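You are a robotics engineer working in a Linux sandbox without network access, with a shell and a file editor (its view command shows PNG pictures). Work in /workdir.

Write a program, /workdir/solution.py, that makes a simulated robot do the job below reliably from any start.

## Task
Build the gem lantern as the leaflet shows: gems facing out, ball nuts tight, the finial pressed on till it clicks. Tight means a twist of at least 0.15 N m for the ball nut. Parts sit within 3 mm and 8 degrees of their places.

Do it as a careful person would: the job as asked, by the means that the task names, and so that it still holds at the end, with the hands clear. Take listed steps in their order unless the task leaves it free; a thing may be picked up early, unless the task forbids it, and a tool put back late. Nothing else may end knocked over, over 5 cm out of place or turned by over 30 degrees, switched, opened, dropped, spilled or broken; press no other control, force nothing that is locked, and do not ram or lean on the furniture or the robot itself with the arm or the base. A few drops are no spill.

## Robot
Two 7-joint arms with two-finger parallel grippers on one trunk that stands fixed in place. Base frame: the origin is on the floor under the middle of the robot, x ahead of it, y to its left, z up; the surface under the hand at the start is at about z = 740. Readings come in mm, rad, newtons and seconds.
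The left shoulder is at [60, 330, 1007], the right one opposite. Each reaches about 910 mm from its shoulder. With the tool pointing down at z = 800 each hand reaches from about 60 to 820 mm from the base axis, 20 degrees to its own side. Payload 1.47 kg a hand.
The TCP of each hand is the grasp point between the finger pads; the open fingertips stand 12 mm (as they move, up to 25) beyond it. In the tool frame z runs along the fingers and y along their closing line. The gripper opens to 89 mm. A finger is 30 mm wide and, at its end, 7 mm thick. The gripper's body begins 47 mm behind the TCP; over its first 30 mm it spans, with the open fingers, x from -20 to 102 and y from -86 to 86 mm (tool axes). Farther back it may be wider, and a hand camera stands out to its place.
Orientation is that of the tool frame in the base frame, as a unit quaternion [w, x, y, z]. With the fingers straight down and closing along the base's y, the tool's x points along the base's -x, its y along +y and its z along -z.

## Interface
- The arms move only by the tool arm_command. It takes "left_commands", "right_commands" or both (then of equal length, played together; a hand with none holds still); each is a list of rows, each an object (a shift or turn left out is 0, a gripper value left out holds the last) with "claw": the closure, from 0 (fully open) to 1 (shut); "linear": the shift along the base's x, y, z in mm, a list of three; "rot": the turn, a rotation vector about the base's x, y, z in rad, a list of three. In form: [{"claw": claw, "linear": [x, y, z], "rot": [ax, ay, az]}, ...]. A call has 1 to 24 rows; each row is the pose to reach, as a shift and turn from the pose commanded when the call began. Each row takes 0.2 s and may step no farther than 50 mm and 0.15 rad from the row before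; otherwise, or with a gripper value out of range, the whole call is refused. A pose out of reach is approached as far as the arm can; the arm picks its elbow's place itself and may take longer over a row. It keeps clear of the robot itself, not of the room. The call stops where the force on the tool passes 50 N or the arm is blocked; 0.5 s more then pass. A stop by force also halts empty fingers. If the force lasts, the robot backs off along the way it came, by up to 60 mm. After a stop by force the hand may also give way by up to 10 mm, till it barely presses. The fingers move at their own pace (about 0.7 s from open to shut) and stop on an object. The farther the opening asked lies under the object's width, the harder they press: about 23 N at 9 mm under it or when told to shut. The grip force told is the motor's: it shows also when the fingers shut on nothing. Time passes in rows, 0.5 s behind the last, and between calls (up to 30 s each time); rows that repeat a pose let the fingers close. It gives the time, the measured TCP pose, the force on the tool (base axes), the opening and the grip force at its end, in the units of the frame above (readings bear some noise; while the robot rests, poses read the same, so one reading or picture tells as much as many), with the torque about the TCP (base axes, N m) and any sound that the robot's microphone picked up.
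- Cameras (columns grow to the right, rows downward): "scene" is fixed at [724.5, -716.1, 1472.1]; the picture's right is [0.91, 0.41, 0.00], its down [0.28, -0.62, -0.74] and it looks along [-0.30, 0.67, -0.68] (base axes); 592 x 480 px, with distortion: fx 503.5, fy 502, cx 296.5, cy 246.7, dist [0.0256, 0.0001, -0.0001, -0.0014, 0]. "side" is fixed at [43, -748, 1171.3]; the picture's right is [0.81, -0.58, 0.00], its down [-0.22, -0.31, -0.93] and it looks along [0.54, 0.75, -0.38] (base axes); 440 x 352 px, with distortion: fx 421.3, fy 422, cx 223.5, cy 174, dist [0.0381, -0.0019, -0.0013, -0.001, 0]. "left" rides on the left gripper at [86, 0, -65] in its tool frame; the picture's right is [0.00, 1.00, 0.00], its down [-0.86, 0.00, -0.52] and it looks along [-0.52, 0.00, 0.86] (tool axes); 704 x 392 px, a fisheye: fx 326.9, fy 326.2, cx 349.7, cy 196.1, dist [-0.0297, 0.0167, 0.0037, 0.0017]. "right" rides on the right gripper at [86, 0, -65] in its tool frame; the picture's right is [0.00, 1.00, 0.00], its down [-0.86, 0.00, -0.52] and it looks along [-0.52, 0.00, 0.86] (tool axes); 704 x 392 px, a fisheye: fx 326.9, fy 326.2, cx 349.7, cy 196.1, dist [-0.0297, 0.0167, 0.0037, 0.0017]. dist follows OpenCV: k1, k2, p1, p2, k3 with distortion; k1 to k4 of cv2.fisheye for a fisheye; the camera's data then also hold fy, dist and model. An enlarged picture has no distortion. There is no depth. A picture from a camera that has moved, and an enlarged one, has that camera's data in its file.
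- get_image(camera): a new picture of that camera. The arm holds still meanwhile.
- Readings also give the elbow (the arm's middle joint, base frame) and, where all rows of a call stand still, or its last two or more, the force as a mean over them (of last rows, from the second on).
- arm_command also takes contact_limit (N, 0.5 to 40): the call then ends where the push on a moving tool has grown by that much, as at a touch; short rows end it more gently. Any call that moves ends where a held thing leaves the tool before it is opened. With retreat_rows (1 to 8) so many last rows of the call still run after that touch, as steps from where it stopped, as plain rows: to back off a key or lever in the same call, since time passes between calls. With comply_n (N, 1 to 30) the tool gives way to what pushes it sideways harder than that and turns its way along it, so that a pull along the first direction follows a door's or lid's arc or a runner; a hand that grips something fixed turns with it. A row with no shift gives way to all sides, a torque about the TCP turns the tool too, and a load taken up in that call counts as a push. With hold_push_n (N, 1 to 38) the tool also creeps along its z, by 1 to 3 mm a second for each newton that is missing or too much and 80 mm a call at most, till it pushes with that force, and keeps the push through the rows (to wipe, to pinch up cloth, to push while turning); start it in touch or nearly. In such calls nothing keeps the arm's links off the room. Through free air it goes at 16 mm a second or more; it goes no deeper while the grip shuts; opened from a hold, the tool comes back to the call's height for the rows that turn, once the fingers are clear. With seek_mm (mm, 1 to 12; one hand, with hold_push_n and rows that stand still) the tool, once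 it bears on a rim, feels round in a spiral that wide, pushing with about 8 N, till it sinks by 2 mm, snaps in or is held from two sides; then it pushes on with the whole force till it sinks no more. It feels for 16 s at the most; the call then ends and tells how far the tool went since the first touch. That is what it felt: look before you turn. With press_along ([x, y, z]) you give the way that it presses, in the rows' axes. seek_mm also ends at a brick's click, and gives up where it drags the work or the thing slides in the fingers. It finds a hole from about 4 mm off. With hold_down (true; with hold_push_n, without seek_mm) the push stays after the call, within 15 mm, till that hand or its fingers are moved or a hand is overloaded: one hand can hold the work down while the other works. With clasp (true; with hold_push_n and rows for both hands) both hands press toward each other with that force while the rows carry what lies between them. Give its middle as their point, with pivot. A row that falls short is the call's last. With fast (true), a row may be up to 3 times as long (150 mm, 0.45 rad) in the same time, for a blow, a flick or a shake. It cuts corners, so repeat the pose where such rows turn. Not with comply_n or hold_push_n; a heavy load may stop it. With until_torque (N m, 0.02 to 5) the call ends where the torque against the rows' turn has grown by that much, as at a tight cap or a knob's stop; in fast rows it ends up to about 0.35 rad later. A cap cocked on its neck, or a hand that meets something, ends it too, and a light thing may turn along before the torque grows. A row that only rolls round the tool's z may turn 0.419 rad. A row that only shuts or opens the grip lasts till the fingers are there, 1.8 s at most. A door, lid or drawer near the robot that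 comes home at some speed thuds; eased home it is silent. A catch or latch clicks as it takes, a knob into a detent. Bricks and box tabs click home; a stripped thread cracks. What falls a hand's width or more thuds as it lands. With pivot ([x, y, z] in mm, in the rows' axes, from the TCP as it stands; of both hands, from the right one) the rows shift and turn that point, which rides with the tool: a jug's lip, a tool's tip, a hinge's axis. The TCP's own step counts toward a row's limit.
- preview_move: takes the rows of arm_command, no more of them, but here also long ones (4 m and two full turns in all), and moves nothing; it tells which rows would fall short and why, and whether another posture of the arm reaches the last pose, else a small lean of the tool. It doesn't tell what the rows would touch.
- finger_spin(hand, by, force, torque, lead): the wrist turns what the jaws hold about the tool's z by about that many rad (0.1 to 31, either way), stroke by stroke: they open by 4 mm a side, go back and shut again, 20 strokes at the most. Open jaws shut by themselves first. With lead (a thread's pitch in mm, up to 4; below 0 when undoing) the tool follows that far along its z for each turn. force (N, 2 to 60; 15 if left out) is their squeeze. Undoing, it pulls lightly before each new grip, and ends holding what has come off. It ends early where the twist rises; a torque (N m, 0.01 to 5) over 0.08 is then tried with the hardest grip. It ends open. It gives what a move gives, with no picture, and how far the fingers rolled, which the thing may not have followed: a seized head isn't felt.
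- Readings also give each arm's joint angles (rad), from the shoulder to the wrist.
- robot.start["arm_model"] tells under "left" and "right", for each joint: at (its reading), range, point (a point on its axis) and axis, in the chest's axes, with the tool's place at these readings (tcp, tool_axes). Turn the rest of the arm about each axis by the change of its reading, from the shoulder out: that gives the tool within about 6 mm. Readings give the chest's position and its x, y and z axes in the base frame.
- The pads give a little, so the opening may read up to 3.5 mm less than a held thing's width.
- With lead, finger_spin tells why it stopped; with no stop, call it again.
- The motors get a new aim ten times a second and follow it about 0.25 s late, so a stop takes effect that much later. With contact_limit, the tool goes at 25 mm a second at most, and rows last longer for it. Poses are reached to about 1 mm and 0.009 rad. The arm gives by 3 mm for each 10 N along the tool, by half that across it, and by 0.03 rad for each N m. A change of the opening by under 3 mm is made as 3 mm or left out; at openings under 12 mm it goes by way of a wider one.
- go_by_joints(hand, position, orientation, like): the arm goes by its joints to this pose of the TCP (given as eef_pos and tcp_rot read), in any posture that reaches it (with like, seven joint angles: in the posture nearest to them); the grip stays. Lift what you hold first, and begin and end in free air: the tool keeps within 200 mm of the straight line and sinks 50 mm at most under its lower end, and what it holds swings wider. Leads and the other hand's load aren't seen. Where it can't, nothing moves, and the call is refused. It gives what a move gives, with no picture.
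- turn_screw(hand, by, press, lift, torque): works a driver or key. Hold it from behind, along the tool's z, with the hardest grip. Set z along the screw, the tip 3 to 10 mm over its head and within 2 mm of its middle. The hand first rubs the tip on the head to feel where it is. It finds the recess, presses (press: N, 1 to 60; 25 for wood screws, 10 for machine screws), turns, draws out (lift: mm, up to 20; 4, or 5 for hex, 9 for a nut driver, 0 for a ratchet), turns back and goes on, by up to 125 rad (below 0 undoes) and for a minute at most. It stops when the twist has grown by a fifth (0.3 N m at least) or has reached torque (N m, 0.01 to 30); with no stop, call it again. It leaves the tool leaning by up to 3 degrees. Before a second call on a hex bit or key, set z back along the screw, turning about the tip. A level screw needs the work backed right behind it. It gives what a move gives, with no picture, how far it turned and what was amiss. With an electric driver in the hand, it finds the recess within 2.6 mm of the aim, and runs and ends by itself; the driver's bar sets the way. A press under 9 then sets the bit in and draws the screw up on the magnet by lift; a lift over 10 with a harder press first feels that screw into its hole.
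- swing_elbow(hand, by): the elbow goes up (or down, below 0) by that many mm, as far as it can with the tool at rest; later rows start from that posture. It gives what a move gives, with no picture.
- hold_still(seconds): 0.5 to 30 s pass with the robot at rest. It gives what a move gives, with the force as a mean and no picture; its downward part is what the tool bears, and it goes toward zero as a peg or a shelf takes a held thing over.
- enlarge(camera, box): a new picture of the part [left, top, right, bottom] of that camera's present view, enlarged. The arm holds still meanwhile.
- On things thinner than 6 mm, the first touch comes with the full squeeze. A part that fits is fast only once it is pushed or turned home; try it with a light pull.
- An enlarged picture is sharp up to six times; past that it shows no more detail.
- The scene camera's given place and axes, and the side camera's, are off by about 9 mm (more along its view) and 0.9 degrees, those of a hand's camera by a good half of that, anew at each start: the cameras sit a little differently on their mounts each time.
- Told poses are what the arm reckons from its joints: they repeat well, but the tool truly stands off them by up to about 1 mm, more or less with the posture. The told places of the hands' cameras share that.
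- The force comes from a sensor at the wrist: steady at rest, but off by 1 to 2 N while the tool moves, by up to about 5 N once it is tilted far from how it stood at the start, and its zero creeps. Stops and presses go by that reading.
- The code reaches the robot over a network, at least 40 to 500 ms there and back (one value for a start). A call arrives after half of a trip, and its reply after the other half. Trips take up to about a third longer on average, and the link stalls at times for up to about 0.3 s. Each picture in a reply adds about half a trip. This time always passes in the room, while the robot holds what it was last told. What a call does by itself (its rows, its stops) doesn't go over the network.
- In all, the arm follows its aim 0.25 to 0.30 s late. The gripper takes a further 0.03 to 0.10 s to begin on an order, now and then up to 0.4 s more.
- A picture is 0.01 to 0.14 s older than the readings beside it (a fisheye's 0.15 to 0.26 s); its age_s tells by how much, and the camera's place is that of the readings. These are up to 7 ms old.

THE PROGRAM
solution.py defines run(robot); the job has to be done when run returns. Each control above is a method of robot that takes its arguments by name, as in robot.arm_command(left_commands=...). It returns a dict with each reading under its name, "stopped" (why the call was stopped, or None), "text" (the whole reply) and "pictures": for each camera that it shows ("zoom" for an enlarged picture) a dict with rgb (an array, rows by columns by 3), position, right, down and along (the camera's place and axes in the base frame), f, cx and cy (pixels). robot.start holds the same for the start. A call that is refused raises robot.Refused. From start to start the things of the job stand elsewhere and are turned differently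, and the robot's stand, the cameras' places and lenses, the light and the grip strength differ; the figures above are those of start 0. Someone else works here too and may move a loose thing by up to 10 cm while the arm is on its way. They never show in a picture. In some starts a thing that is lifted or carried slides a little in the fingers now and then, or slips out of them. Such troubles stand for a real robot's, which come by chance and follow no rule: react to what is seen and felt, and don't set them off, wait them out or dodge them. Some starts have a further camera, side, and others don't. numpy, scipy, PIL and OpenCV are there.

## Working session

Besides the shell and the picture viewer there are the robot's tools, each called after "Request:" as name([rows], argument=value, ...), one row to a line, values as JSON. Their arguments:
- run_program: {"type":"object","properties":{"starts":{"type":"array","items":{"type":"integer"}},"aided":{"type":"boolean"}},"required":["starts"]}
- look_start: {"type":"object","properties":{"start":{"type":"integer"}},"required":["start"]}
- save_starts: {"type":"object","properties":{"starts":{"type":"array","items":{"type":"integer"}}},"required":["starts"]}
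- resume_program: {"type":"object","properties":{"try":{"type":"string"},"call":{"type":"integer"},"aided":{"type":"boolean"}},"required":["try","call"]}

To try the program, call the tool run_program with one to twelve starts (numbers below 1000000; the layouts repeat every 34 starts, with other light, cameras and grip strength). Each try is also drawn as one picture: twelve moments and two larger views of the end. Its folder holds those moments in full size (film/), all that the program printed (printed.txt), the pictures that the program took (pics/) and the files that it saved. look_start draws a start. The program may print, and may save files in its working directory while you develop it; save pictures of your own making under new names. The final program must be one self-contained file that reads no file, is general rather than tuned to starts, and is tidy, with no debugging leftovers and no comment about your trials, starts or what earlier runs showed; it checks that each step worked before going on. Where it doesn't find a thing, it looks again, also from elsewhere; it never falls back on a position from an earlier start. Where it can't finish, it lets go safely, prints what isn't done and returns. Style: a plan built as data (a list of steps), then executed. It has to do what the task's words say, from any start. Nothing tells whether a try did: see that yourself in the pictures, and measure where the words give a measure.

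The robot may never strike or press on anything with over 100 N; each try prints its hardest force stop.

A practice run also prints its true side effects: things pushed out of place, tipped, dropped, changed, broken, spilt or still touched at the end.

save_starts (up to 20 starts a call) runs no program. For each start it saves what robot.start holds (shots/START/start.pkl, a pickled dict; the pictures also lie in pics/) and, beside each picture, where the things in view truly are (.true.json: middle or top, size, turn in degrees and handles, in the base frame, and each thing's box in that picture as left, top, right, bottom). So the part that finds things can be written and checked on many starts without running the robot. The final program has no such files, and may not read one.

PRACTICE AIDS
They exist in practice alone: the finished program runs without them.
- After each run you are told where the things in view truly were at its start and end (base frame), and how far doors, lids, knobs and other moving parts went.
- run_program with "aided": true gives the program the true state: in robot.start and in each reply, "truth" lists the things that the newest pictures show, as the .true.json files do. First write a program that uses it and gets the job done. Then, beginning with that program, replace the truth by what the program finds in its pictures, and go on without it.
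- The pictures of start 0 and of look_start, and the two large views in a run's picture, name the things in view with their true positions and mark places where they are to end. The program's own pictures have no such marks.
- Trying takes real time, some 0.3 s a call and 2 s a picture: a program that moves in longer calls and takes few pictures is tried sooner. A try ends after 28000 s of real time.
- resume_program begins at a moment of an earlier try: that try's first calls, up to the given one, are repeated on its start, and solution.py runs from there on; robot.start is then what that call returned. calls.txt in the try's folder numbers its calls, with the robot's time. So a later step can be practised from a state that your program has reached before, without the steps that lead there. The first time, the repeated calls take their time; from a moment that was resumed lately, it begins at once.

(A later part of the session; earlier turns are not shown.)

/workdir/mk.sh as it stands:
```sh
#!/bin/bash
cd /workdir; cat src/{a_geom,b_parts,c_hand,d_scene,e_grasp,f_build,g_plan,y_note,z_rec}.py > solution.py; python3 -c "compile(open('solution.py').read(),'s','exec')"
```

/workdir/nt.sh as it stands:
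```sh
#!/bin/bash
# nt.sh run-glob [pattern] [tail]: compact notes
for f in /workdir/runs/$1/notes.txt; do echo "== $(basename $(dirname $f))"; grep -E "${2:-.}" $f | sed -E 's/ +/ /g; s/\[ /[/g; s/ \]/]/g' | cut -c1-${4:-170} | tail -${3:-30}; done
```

Request:
run_program(starts=[242,245,249,253,256,260,264,269], aided=true)

```text
start 242: the program ran to its end; ended at 527 s after 315 calls; force stops 0; side effects: none; picture: runs/034_start242/film.png
truly, at the start (base frame, mm): lantern base middle [641.0, 72.0, 804.0], turned 99.0 degrees; grooved post middle [570.0, 389.0, 802.0], turned -60.0 degrees; gem pane middle [459.0, 282.0, 793.0], turned -92.0 degrees; grooved post middle [614.0, 415.0, 802.0], turned -60.0 degrees; gem pane middle [507.0, 281.0, 793.0], turned -92.0 degrees; grooved post middle [659.0, 441.0, 802.0], turned -60.0 degrees; gem pane middle [602.0, 277.0, 793.0], turned -92.0 degrees; grooved post middle [704.0, 467.0, 802.0], turned -60.0 degrees; gem pane middle [554.0, 279.0, 793.0], turned -92.0 degrees; votive holder middle [750.0, -33.0, 756.0], turned 7.0 degrees; votive candle middle [434.0, -196.0, 779.0], turned 21.0 degrees; lantern top middle [493.0, -87.0, 749.0], turned 16.0 degrees; lantern dome middle [649.0, -287.0, 762.0], turned 144.0 degrees; ball nut middle [544.0, -253.0, 752.0], turned 31.0 degrees; ball nut middle [689.0, -149.0, 752.0], turned 21.0 degrees; ball nut middle [679.0, -207.0, 752.0], turned 158.0 degrees
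truly, at the end (base frame, mm): lantern base middle [612.0, 97.0, 804.0], turned 99.0 degrees; grooved post middle [570.0, 389.0, 802.0], turned -60.0 degrees; gem pane middle [459.0, 282.0, 793.0], turned -92.0 degrees; grooved post middle [614.0, 415.0, 802.0], turned -60.0 degrees; gem pane middle [507.0, 281.0, 793.0], turned -92.0 degrees; grooved post middle [659.0, 441.0, 802.0], turned -60.0 degrees; gem pane middle [602.0, 277.0, 793.0], turned -92.0 degrees; grooved post middle [704.0, 467.0, 802.0], turned -60.0 degrees; gem pane middle [554.0, 279.0, 793.0], turned -92.0 degrees; votive holder middle [612.0, 96.0, 774.0], turned 47.0 degrees; votive candle middle [493.0, -83.0, 779.0], turned 47.0 degrees; lantern top middle [495.0, -87.0, 749.0], turned 16.0 degrees; lantern dome middle [649.0, -287.0, 762.0], turned 144.0 degrees; ball nut middle [544.0, -253.0, 752.0], turned 31.0 degrees; ball nut middle [689.0, -149.0, 752.0], turned 21.0 degrees; ball nut middle [679.0, -207.0, 752.0], turned 158.0 degrees
Could not fit a candle: no candle can be taken to its place.
Not done: fit a candle; fit a post; fit a post; fit a post; fit a post; fit a pane; fit a pane; fit a pane; fit a pane; fit a top; fit a nut; tighten a nut; fit a nut; tighten a nut; fit a nut; tighten a nut; fit a nut; tighten a nut; fit a dome; fit a finial; press home a finial

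start 245: the program ran to its end; ended at 2880 s after 1193 calls; force stops 0; side effects: none; picture: runs/034_start245/film.png
truly, at the start (base frame, mm): lantern base middle [294.0, 76.0, 804.0], turned -76.0 degrees; grooved post middle [284.0, 419.0, 802.0], turned -104.0 degrees; gem pane middle [318.0, 262.0, 793.0], turned -97.0 degrees; grooved post middle [334.0, 407.0, 802.0], turned -104.0 degrees; gem pane middle [365.0, 255.0, 793.0], turned -97.0 degrees; grooved post middle [384.0, 394.0, 802.0], turned -104.0 degrees; gem pane middle [460.0, 243.0, 793.0], turned -97.0 degrees; grooved post middle [435.0, 382.0, 802.0], turned -104.0 degrees; gem pane middle [413.0, 249.0, 793.0], turned -97.0 degrees; votive holder middle [531.0, -187.0, 756.0], turned 45.0 degrees; votive candle middle [476.0, -290.0, 779.0], turned -99.0 degrees; lantern top middle [376.0, -126.0, 749.0], turned 76.0 degrees; lantern dome middle [332.0, -273.0, 762.0], turned 111.0 degrees; ball nut middle [654.0, -134.0, 752.0], turned 158.0 degrees; ball nut middle [516.0, 92.0, 752.0], turned 168.0 degrees; ball nut middle [461.0, 91.0, 752.0], turned 10.0 degrees
truly, at the end (base frame, mm): lantern base middle [291.0, 77.0, 804.0], turned -76.0 degrees; grooved post middle [344.0, 44.0, 804.0], turned -166.0 degrees; gem pane middle [302.0, 32.0, 805.0], turned 14.0 degrees; grooved post middle [258.0, 23.0, 804.0], turned -77.0 degrees; gem pane middle [335.0, 87.0, 805.0], turned 104.0 degrees; grooved post middle [238.0, 109.0, 804.0], turned -77.0 degrees; gem pane middle [281.0, 121.0, 805.0], turned -166.0 degrees; grooved post middle [323.0, 130.0, 804.0], turned -166.0 degrees; gem pane middle [247.0, 66.0, 805.0], turned -77.0 degrees; votive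 holder middle [291.0, 78.0, 774.0], turned 88.0 degrees; votive candle middle [291.0, 78.0, 801.0], turned -56.0 degrees; lantern top middle [291.0, 76.0, 863.0], turned 103.0 degrees; lantern dome middle [291.0, 76.0, 887.0], turned 139.0 degrees; ball nut middle [344.0, 45.0, 871.0], turned 145.0 degrees; ball nut middle [324.0, 130.0, 871.0], turned 138.0 degrees; ball nut middle [238.0, 110.0, 871.0], turned -28.0 degrees
The lantern is built.

start 249: the program ran to its end; ended at 2701 s after 1289 calls; force stops 0; side effects: none; picture: runs/034_start249/film.png
truly, at the start (base frame, mm): lantern base middle [657.0, 104.0, 804.0], turned 10.0 degrees; grooved post middle [456.0, 373.0, 802.0], turned -77.0 degrees; gem pane middle [553.0, 263.0, 793.0], turned -99.0 degrees; grooved post middle [506.0, 384.0, 802.0], turned -77.0 degrees; gem pane middle [600.0, 255.0, 793.0], turned -99.0 degrees; grooved post middle [556.0, 396.0, 802.0], turned -77.0 degrees; gem pane middle [695.0, 240.0, 793.0], turned -99.0 degrees; grooved post middle [607.0, 408.0, 802.0], turned -77.0 degrees; gem pane middle [647.0, 247.0, 793.0], turned -99.0 degrees; votive holder middle [664.0, -179.0, 756.0], turned 135.0 degrees; votive candle middle [666.0, -46.0, 779.0], turned -88.0 degrees; lantern top middle [496.0, 6.0, 749.0], turned -20.0 degrees; lantern dome middle [576.0, -171.0, 762.0], turned -152.0 degrees; ball nut middle [442.0, -193.0, 752.0], turned -158.0 degrees; ball nut middle [420.0, -139.0, 752.0], turned -169.0 degrees; ball nut middle [387.0, -311.0, 752.0], turned -17.0 degrees
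truly, at the end (base frame, mm): lantern base middle [621.0, 115.0, 804.0], turned 11.0 degrees; grooved post middle [672.0, 80.0, 804.0], turned -78.0 degrees; gem pane middle [612.0, 160.0, 805.0], turned -169.0 degrees; grooved post middle [656.0, 167.0, 804.0], turned -79.0 degrees; gem pane middle [576.0, 106.0, 805.0], turned -79.0 degrees; grooved post middle [569.0, 150.0, 804.0], turned -79.0 degrees; gem pane middle [629.0, 70.0, 805.0], turned 11.0 degrees; grooved post middle [586.0, 64.0, 804.0], turned -81.0 degrees; gem pane middle [666.0, 124.0, 805.0], turned 101.0 degrees; votive holder middle [621.0, 115.0, 774.0], turned 176.0 degrees; votive candle middle [621.0, 114.0, 801.0], turned -32.0 degrees; lantern top middle [621.0, 115.0, 863.0], turned 11.0 degrees; lantern dome middle [622.0, 114.0, 887.0], turned -81.0 degrees; ball nut middle [569.0, 150.0, 871.0], turned -160.0 degrees; ball nut middle [655.0, 167.0, 871.0], turned -132.0 degrees; ball nut middle [672.0, 80.0, 871.0], turned -94.0 degrees
The lantern is built.

start 253: the program ran to its end; ended at 895 s after 460 calls; force stops 0; side effects: none; picture: runs/034_start253/film.png
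truly, at the start (base frame, mm): lantern base middle [693.0, 141.0, 804.0], turned 170.0 degrees; grooved post middle [475.0, 473.0, 802.0], turned -86.0 degrees; gem pane middle [550.0, 330.0, 793.0], turned -83.0 degrees; grooved post middle [527.0, 477.0, 802.0], turned -86.0 degrees; gem pane middle [597.0, 336.0, 793.0], turned -83.0 degrees; grooved post middle [578.0, 480.0, 802.0], turned -86.0 degrees; gem pane middle [693.0, 347.0, 793.0], turned -83.0 degrees; grooved post middle [630.0, 484.0, 802.0], turned -86.0 degrees; gem pane middle [645.0, 341.0, 793.0], turned -83.0 degrees; votive holder middle [520.0, 166.0, 756.0], turned -22.0 degrees; votive candle middle [592.0, -241.0, 779.0], turned 73.0 degrees; lantern top middle [511.0, -43.0, 749.0], turned -129.0 degrees; lantern dome middle [417.0, -207.0, 762.0], turned -40.0 degrees; ball nut middle [831.0, -89.0, 752.0], turned -136.0 degrees; ball nut middle [729.0, -200.0, 752.0], turned 62.0 degrees; ball nut middle [629.0, 13.0, 752.0], turned 44.0 degrees
truly, at the end (base frame, mm): lantern base middle [639.0, 172.0, 804.0], turned 169.0 degrees; grooved post middle [475.0, 473.0, 802.0], turned -86.0 degrees; gem pane middle [550.0, 330.0, 793.0], turned -83.0 degrees; grooved post middle [527.0, 477.0, 802.0], turned -86.0 degrees; gem pane middle [597.0, 336.0, 793.0], turned -83.0 degrees; grooved post middle [578.0, 480.0, 802.0], turned -86.0 degrees; gem pane middle [693.0, 347.0, 793.0], turned -83.0 degrees; grooved post middle [630.0, 484.0, 802.0], turned -86.0 degrees; gem pane middle [645.0, 341.0, 793.0], turned -83.0 degrees; votive holder middle [640.0, 172.0, 774.0], turned 5.0 degrees; votive candle middle [564.0, -111.0, 758.0], turned 39.0 degrees; lantern top middle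 [505.0, -38.0, 749.0], turned -128.0 degrees; lantern dome middle [417.0, -207.0, 762.0], turned -40.0 degrees; ball nut middle [831.0, -89.0, 752.0], turned -136.0 degrees; ball nut middle [729.0, -200.0, 752.0], turned 62.0 degrees; ball nut middle [629.0, 13.0, 752.0], turned 44.0 degrees
Could not fit a candle: the candle did not come to rest on the table.
Not done: fit a candle; fit a post; fit a post; fit a post; fit a post; fit a pane; fit a pane; fit a pane; fit a pane; fit a top; fit a nut; tighten a nut; fit a nut; tighten a nut; fit a nut; tighten a nut; fit a nut; tighten a nut; fit a dome; fit a finial; press home a finial

start 256: the program ran to its end; ended at 3263 s after 1284 calls; force stops 0; side effects: none; picture: runs/034_start256/film.png
truly, at the start (base frame, mm): lantern base middle [478.0, 119.0, 804.0], turned 67.0 degrees; grooved post middle [566.0, 475.0, 802.0], turned -93.0 degrees; gem pane middle [532.0, 326.0, 793.0], turned -102.0 degrees; grooved post middle [618.0, 472.0, 802.0], turned -93.0 degrees; gem pane middle [579.0, 316.0, 793.0], turned -102.0 degrees; grooved post middle [670.0, 469.0, 802.0], turned -93.0 degrees; gem pane middle [673.0, 297.0, 793.0], turned -102.0 degrees; grooved post middle [722.0, 466.0, 802.0], turned -93.0 degrees; gem pane middle [626.0, 307.0, 793.0], turned -102.0 degrees; votive holder middle [644.0, 84.0, 756.0], turned 153.0 degrees; votive candle middle [385.0, -174.0, 779.0], turned -85.0 degrees; lantern top middle [425.0, -64.0, 749.0], turned 83.0 degrees; lantern dome middle [459.0, -224.0, 762.0], turned 126.0 degrees; ball nut middle [690.0, -251.0, 752.0], turned 85.0 degrees; ball nut middle [633.0, 9.0, 752.0], turned 57.0 degrees; ball nut middle [735.0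, 111.0, 752.0], turned -173.0 degrees
truly, at the end (base frame, mm): lantern base middle [478.0, 119.0, 804.0], turned 68.0 degrees; grooved post middle [454.0, 176.0, 804.0], turned -23.0 degrees; gem pane middle [437.0, 136.0, 805.0], turned -112.0 degrees; grooved post middle [421.0, 94.0, 804.0], turned -23.0 degrees; gem pane middle [495.0, 160.0, 805.0], turned 158.0 degrees; grooved post middle [503.0, 61.0, 804.0], turned -22.0 degrees; gem pane middle [521.0, 101.0, 805.0], turned 68.0 degrees; grooved post middle [536.0, 143.0, 804.0], turned -110.0 degrees; gem pane middle [461.0, 76.0, 805.0], turned -22.0 degrees; votive holder middle [479.0, 118.0, 774.0], turned -70.0 degrees; votive candle middle [479.0, 118.0, 801.0], turned -20.0 degrees; lantern top middle [479.0, 118.0, 863.0], turned 158.0 degrees; lantern dome middle [479.0, 119.0, 887.0], turned 152.0 degrees; ball nut middle [421.0, 95.0, 871.0], turned 79.0 degrees; ball nut middle [454.0, 176.0, 871.0], turned 51.0 degrees; ball nut middle [536.0, 143.0, 871.0], turned -159.0 degrees
The lantern is built.

start 260: the program ran to its end; ended at 629 s after 327 calls; force stops 0; side effects: ln candle on the floor; picture: runs/034_start260/film.png
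truly, at the start (base frame, mm): lantern base middle [628.0, -45.0, 804.0], turned 176.0 degrees; grooved post middle [540.0, 362.0, 802.0], turned -110.0 degrees; gem pane middle [688.0, 153.0, 793.0], turned -83.0 degrees; grooved post middle [588.0, 344.0, 802.0], turned -110.0 degrees; gem pane middle [736.0, 159.0, 793.0], turned -83.0 degrees; grooved post middle [637.0, 326.0, 802.0], turned -110.0 degrees; gem pane middle [831.0, 172.0, 793.0], turned -83.0 degrees; grooved post middle [685.0, 308.0, 802.0], turned -110.0 degrees; gem pane middle [784.0, 165.0, 793.0], turned -83.0 degrees; votive holder middle [512.0, 43.0, 756.0], turned 16.0 degrees; votive candle middle [489.0, -105.0, 779.0], turned -163.0 degrees; lantern top middle [557.0, -234.0, 749.0], turned -4.0 degrees; lantern dome middle [733.0, -367.0, 762.0], turned -16.0 degrees; ball nut middle [715.0, -166.0, 752.0], turned 176.0 degrees; ball nut middle [601.0, -432.0, 752.0], turned -96.0 degrees; ball nut middle [514.0, -344.0, 752.0], turned 64.0 degrees
truly, at the end (base frame, mm): lantern base middle [603.0, 20.0, 804.0], turned 176.0 degrees; grooved post middle [540.0, 362.0, 802.0], turned -110.0 degrees; gem pane middle [688.0, 153.0, 793.0], turned -83.0 degrees; grooved post middle [588.0, 344.0, 802.0], turned -110.0 degrees; gem pane middle [736.0, 159.0, 793.0], turned -83.0 degrees; grooved post middle [637.0, 326.0, 802.0], turned -110.0 degrees; gem pane middle [831.0, 172.0, 793.0], turned -83.0 degrees; grooved post middle [685.0, 308.0, 802.0], turned -110.0 degrees; gem pane middle [784.0, 165.0, 793.0], turned -83.0 degrees; votive holder middle [603.0, 19.0, 774.0], turned 11.0 degrees; votive candle middle [71.0, -272.0, 18.0], turned -180.0 degrees; lantern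 top middle [557.0, -234.0, 749.0], turned -4.0 degrees; lantern dome middle [733.0, -367.0, 762.0], turned -16.0 degrees; ball nut middle [715.0, -166.0, 752.0], turned 176.0 degrees; ball nut middle [601.0, -432.0, 752.0], turned -96.0 degrees; ball nut middle [514.0, -344.0, 752.0], turned 64.0 degrees
Could not fit a candle: the candle is no longer where it was.
Not done: fit a candle; fit a post; fit a post; fit a post; fit a post; fit a pane; fit a pane; fit a pane; fit a pane; fit a top; fit a nut; tighten a nut; fit a nut; tighten a nut; fit a nut; tighten a nut; fit a nut; tighten a nut; fit a dome; fit a finial; press home a finial

start 264: the program ran to its end; ended at 3810 s after 1675 calls; force stops 0; side effects: none; picture: runs/034_start264/film.png
truly, at the start (base frame, mm): lantern base middle [499.0, -8.0, 804.0], turned 144.0 degrees; grooved post middle [514.0, 280.0, 802.0], turned -100.0 degrees; gem pane middle [515.0, 146.0, 793.0], turned -86.0 degrees; grooved post middle [566.0, 271.0, 802.0], turned -100.0 degrees; gem pane middle [563.0, 149.0, 793.0], turned -86.0 degrees; grooved post middle [617.0, 263.0, 802.0], turned -100.0 degrees; gem pane middle [659.0, 156.0, 793.0], turned -86.0 degrees; grooved post middle [668.0, 254.0, 802.0], turned -100.0 degrees; gem pane middle [611.0, 153.0, 793.0], turned -86.0 degrees; votive holder middle [720.0, -271.0, 756.0], turned 12.0 degrees; votive candle middle [647.0, -282.0, 779.0], turned 87.0 degrees; lantern top middle [465.0, -200.0, 749.0], turned -138.0 degrees; lantern dome middle [511.0, -330.0, 762.0], turned 4.0 degrees; ball nut middle [761.0, -415.0, 752.0], turned 179.0 degrees; ball nut middle [592.0, -145.0, 752.0], turned 135.0 degrees; ball nut middle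 [666.0, -355.0, 752.0], turned -1.0 degrees
truly, at the end (base frame, mm): lantern base middle [499.0, -8.0, 804.0], turned 144.0 degrees; grooved post middle [488.0, 53.0, 804.0], turned -34.0 degrees; gem pane middle [535.0, -35.0, 805.0], turned 54.0 degrees; grooved post middle [437.0, -18.0, 804.0], turned -36.0 degrees; gem pane middle [473.0, -45.0, 805.0], turned -36.0 degrees; grooved post middle [508.0, -70.0, 804.0], turned -36.0 degrees; gem pane middle [462.0, 18.0, 805.0], turned -126.0 degrees; grooved post middle [560.0, 2.0, 804.0], turned -36.0 degrees; gem pane middle [525.0, 28.0, 805.0], turned 144.0 degrees; votive holder middle [499.0, -8.0, 774.0], turned 25.0 degrees; votive candle middle [499.0, -8.0, 801.0], turned -85.0 degrees; lantern top middle [499.0, -8.0, 863.0], turned -125.0 degrees; lantern dome middle [499.0, -7.0, 887.0], turned 30.0 degrees; ball nut middle [560.0, 2.0, 871.0], turned -140.0 degrees; ball nut middle [488.0, 53.0, 871.0], turned 104.0 degrees; ball nut middle [437.0, -19.0, 871.0], turned -6.0 degrees
The lantern is built.

start 269: the program ran to its end; ended at 3524 s after 1675 calls; force stops 0; side effects: none; picture: runs/034_start269/film.png
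truly, at the start (base frame, mm): lantern base middle [501.0, 42.0, 804.0], turned 108.0 degrees; grooved post middle [554.0, 340.0, 802.0], turned -79.0 degrees; gem pane middle [587.0, 188.0, 793.0], turned -79.0 degrees; grooved post middle [605.0, 350.0, 802.0], turned -79.0 degrees; gem pane middle [634.0, 197.0, 793.0], turned -79.0 degrees; grooved post middle [656.0, 360.0, 802.0], turned -79.0 degrees; gem pane middle [728.0, 216.0, 793.0], turned -79.0 degrees; grooved post middle [707.0, 370.0, 802.0], turned -79.0 degrees; gem pane middle [681.0, 206.0, 793.0], turned -79.0 degrees; votive holder middle [763.0, -69.0, 756.0], turned -42.0 degrees; votive candle middle [731.0, -234.0, 779.0], turned -33.0 degrees; lantern top middle [508.0, -134.0, 749.0], turned -90.0 degrees; lantern dome middle [670.0, -126.0, 762.0], turned -130.0 degrees; ball nut middle [791.0, -352.0, 752.0], turned 179.0 degrees; ball nut middle [578.0, -243.0, 752.0], turned 169.0 degrees; ball nut middle [751.0, -135.0, 752.0], turned 6.0 degrees
truly, at the end (base frame, mm): lantern base middle [501.0, 42.0, 804.0], turned 108.0 degrees; grooved post middle [446.0, 69.0, 804.0], turned -72.0 degrees; gem pane middle [488.0, 84.0, 805.0], turned -162.0 degrees; grooved post middle [530.0, 97.0, 804.0], turned -161.0 degrees; gem pane middle [458.0, 27.0, 805.0], turned -71.0 degrees; grooved post middle [473.0, -14.0, 804.0], turned -75.0 degrees; gem pane middle [516.0, -2.0, 805.0], turned 18.0 degrees; grooved post middle [557.0, 14.0, 804.0], turned -70.0 degrees; gem pane middle [545.0, 55.0, 805.0], turned 108.0 degrees; votive holder middle [501.0, 41.0, 774.0], turned -37.0 degrees; votive candle middle [502.0, 41.0, 801.0], turned -172.0 degrees; lantern top middle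 [502.0, 41.0, 863.0], turned -72.0 degrees; lantern dome middle [502.0, 42.0, 887.0], turned -127.0 degrees; ball nut middle [473.0, -14.0, 871.0], turned 141.0 degrees; ball nut middle [529.0, 97.0, 871.0], turned 168.0 degrees; ball nut middle [557.0, 14.0, 871.0], turned -54.0 degrees
The lantern is built.
```

```bash
cd /workdir; ./nt.sh '034_*' 'DROP|TROUBLE|drag|CRASH' 30 130 | awk '/slipped out/{next}1' | sed -E 's/DROP ([a-z]+) ([0-9]+) .*/drop \1 \2/' | tr '\n' ';' | sed 's/== /\n== /g'; echo; for s in 242 253; do sed -n '/DROP candle/,$p' runs/034_start$s/notes.txt | grep -E 'STEP|DROP|TROUB|^candle|plan|rests|exam|see|grip|set' | sed -E 's/ +/ /g; s/[()]//g' | cut -c1-190 | head -16; echo; done
```

```text
== 034_start242;drop candle 10;TROUBLE 331.4 no candle can be taken to its place;TROUBLE 387.6 no candle can be taken to its place;TROUBLE 466.1 no candle can be taken to its place;TROUBLE 527.1 no candle can be taken to its place;
== 034_start245;drop post 2;drop post 2;drop nut 1;drop nut 1;drop nut 2;drop nut 1;
== 034_start249;drop post 3;drop top 3;drop nut 1;drop nut 3;drop nut 17;drop finial 15;
== 034_start253;TROUBLE 149.7 the holder is no longer where it was;TROUBLE 212.4 no holder can be taken to its place;drop holder 1;drop candle 11;TROUBLE 665.9 the candle did not come to rest on the table;TROUBLE 740.0 the candle did not come to rest on the table;TROUBLE 802.0 the candle did not come to rest on the table;TROUBLE 857.9 the candle did not come to rest on the table;
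== 034_start256;drop holder 12;TROUBLE 228.7 no holder can be taken to its place;drop candle 2;TROUBLE 1994.2 the nut is no longer where it was;drop nut 2;drop dome 1;drop finial 3;
== 034_start260;drop candle 7;TROUBLE 324.6 the candle is no longer where it was;TROUBLE 429.9 the candle is no longer where it was;TROUBLE 515.6 the candle is no longer where it was;TROUBLE 618.1 the candle is no longer where it was;
== 034_start264;drop holder 3;drop candle 3;drop nut 1;drop nut 2;drop nut 3;drop nut 15;drag nut [757.9 145.26 751.11] [-70. -121.24 0.] 14.3 5.73 left 45.0 [753.56 165.31 779.2];drag nut [758.89 132.14 751.11] [-70. -121.24 0.] 14.79 5.75 left 45.0 [756.39 153.73 779.2];TROUBLE 2633.7 the fingers did not close on the nut;drag nut [750.97 91.83 751.11] [-70. -121.24 0.] 25.76 4.22 left 30.0 [752.22 106.92 780.02];TROUBLE 2951.7 the nut is no longer where it was;drop dome 1;drop finial 2;
== 034_start269;drag finial [859.93 104.6 779.48] [-86.93 23.29 0.] -116.63 inf left 0.0 [873.45 100.97 804.21];drag finial [859.93 104.6 779.48] [-77.94 45. 0.] -160.72 inf left 0.0 [872.05 97.6 804.21];drag finial [859.93 104.6 779.48] [-63.64 63.64 0.] -253.51 inf left 0.0 [869.83 94.7 804.21];drag finial [859.93 104.6 779.48] [-45. -77.94 0.] -261.28 inf left 0.0 [866.93 116.72 804.21];drag finial [859.93 104.6 779.48] [-135.23 -36.23 0.] -337.37 inf left 0.0 [873.45 108.22 804.21];drag finial [859.93 104.6 779.48] [-121.24 -70. 0.] -346.47 inf left 0.0 [872.05 111.6 804.21];drag finial [859.93 104.6 779.48] [-140. 0. 0.] -370.28 inf left 0.0 [873.93 104.6 804.21];drag finial [859.93 104.6 779.48] [-98.99 -98.99 0.] -376.54 inf left 0.0 [869.83 114.5 804.21];drag finial [859.93 104.6 779.48] [-45. 77.94 0.] -399.94 inf left 0.0 [866.93 92.47 804.21];drag finial [859.93 104.6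 779.48] [-135.23 36.23 0.] -411.26 inf left 0.0 [873.45 100.97 804.21];drag finial [859.93 104.6 779.48] [-50. 0. 0.] -411.55 inf left 0.0 [873.93 104.6 804.21];drag finial [859.93 104.6 779.48] [-48.3 -12.94 0.] -412.36 inf left 0.0 [873.45 108.22 804.21];drag finial [859.93 104.6 779.48] [-48.3 12.94 0.] -417.18 inf left 0.0 [873.45 100.97 804.21];drag finial [859.93 104.6 779.48] [-43.3 -25. 0.] -423.32 inf left 0.0 [872.05 111.6 804.21];drag finial [859.93 104.6 779.48] [-23.29 -86.93 0.] -426.02 inf left 0.0 [863.55 118.12 804.21];drag finial [859.93 104.6 779.48] [-43.3 25. 0.] -445.72 inf left 0.0 [872.05 97.6 804.21];drag finial [859.93 104.6 779.48] [-35.36 -35.36 0.] -456.79 inf left 0.0 [869.83 114.5 804.21];drag finial [859.93 104.6 779.48] [-121.24 70. 0.] -464.83 inf left 0.0 [872.05 97.6 804.21];drag finial [859.93 104.6 779.48] [-70. -121.24 0.] -465.33 inf left 0.0 [866.93 116.72 804.21];drag finial [859.93 104.6 779.48] [-35.36 35.36 0.] -499.28 inf left 0.0 [869.83 94.7 804.21];drag finial [859.93 104.6 779.48] [-98.99 98.99 0.] -509.57 inf left 0.0 [869.83 94.7 804.21];drag finial [859.93 104.6 779.48] [-25. -43.3 0.] -521.97 inf left 0.0 [866.93 116.72 804.21];drag finial [859.93 104.6 779.48] [-36.23 -135.23 0.] -527.02 inf left 0.0 [863.55 118.12 804.21];drag finial [859.93 104.6 779.48] [-63.64 -63.64 0.] -538.18 inf left 0.0 [869.83 114.5 804.21];drag finial [859.93 104.6 779.48] [-70. 121.24 0.] -541.94 inf left 0.0 [866.93 92.47 804.21];drag finial [859.93 104.6 779.48] [-12.94 -48.3 0.] -555.53 inf left 0.0 [863.55 118.12 804.21];drag finial [859.93 104.6 779.48] [-23.29 86.93 0.] -561.87 inf left 0.0 [863.55 91.07 804.21];TROUBLE 3243.0 the finial lies out of reach;drop finial 8;
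DROP candle 10 [544.7 -14.2 951.9]
TROUBLE 276.4 the candle slipped out of the fingers
candle []
plan candle inf None None
TROUBLE 331.4 no candle can be taken to its place
candle []
plan candle inf None None
TROUBLE 387.6 no candle can be taken to its place
candle [0.18, 0.45, [490.0, 585.0], 0, 0.25, 0.31, [382.0, -15.0], 90, 0.21, 0.31, [382.0, 81.0], 90]
plan candle inf None None
TROUBLE 466.1 no candle can be taken to its place
candle []
plan candle inf None None
TROUBLE 527.1 no candle can be taken to its place
STEP 5 315 withdraw 150

DROP candle 11 [617.6 0.3 895.4]
TROUBLE 529.2 the candle slipped out of the fingers
candle [0.74, 0.84, [550.0, -98.0], 90, 0.25, 0.7, [557.0, -107.0], 0, 0.28, 0.68, [572.0, -132.0], 0]
plan candle 9.43 'right', 36, 35 array[572., 60.], 0
rests candle [90, 0.69, 0, 0.18, 90, 0.69, 90, 0.2, 90, 0.13, 90, 0.12, 90, 0.43, 90, 0.14, 90, 0.18, 90, 0.19]
examined [ 574.25 -127.43 758. ] 90.0 d017
plan candle 9.44 'right', 36, 35 array[572., 60.], 0
see candle right [550.32 -97.9 758. ] [ 0.1 -0.56 0. ] 90.0 0.77 d018
see candle right [550.38 -97.9 758. ] [ 0.06 0.01 -0. ] 90.0 0.77 d019
 grip 36.0 [-0.2 -0.1 0. ] 22.3 34.74
TROUBLE 665.9 the candle did not come to rest on the table
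plan candle 9.44 'right', 36, 35 array[574., 60.], 0
TROUBLE 740.0 the candle did not come to rest on the table
plan candle 9.44 'right', 36, 35 array[574., 60.], 0
TROUBLE 802.0 the candle did not come to rest on the table
plan candle 9.44 'right', 36, 35 array[572., 60.], 0
```

```bash
cd /workdir; ls; ./mk.sh; wc -l src/*.py solution.py
```

```text
al.py
calls.py
dbg.py
dn.py
fake.py
jj.py
mk.sh
mont.py
nt.sh
pics
replay.py
res.py
runs
shots
slips.py
solution.py
sp.py
src
st.py
start0
tmp
tr.py
   323 src/a_geom.py
   148 src/b_parts.py
   238 src/c_hand.py
   328 src/d_scene.py
    58 src/devlib.py
    37 src/e1.py
    32 src/e2.py
    24 src/e3.py
    22 src/e4.py
    10 src/e5.py
    14 src/e6.py
    12 src/e7.py
    12 src/e8.py
   196 src/e_grasp.py
   525 src/f_build.py
    48 src/g_plan.py
    28 src/x_drop.py
    19 src/x_slip.py
    14 src/y_note.py
    44 src/z_rec.py
  1864 solution.py
  3996 total
```

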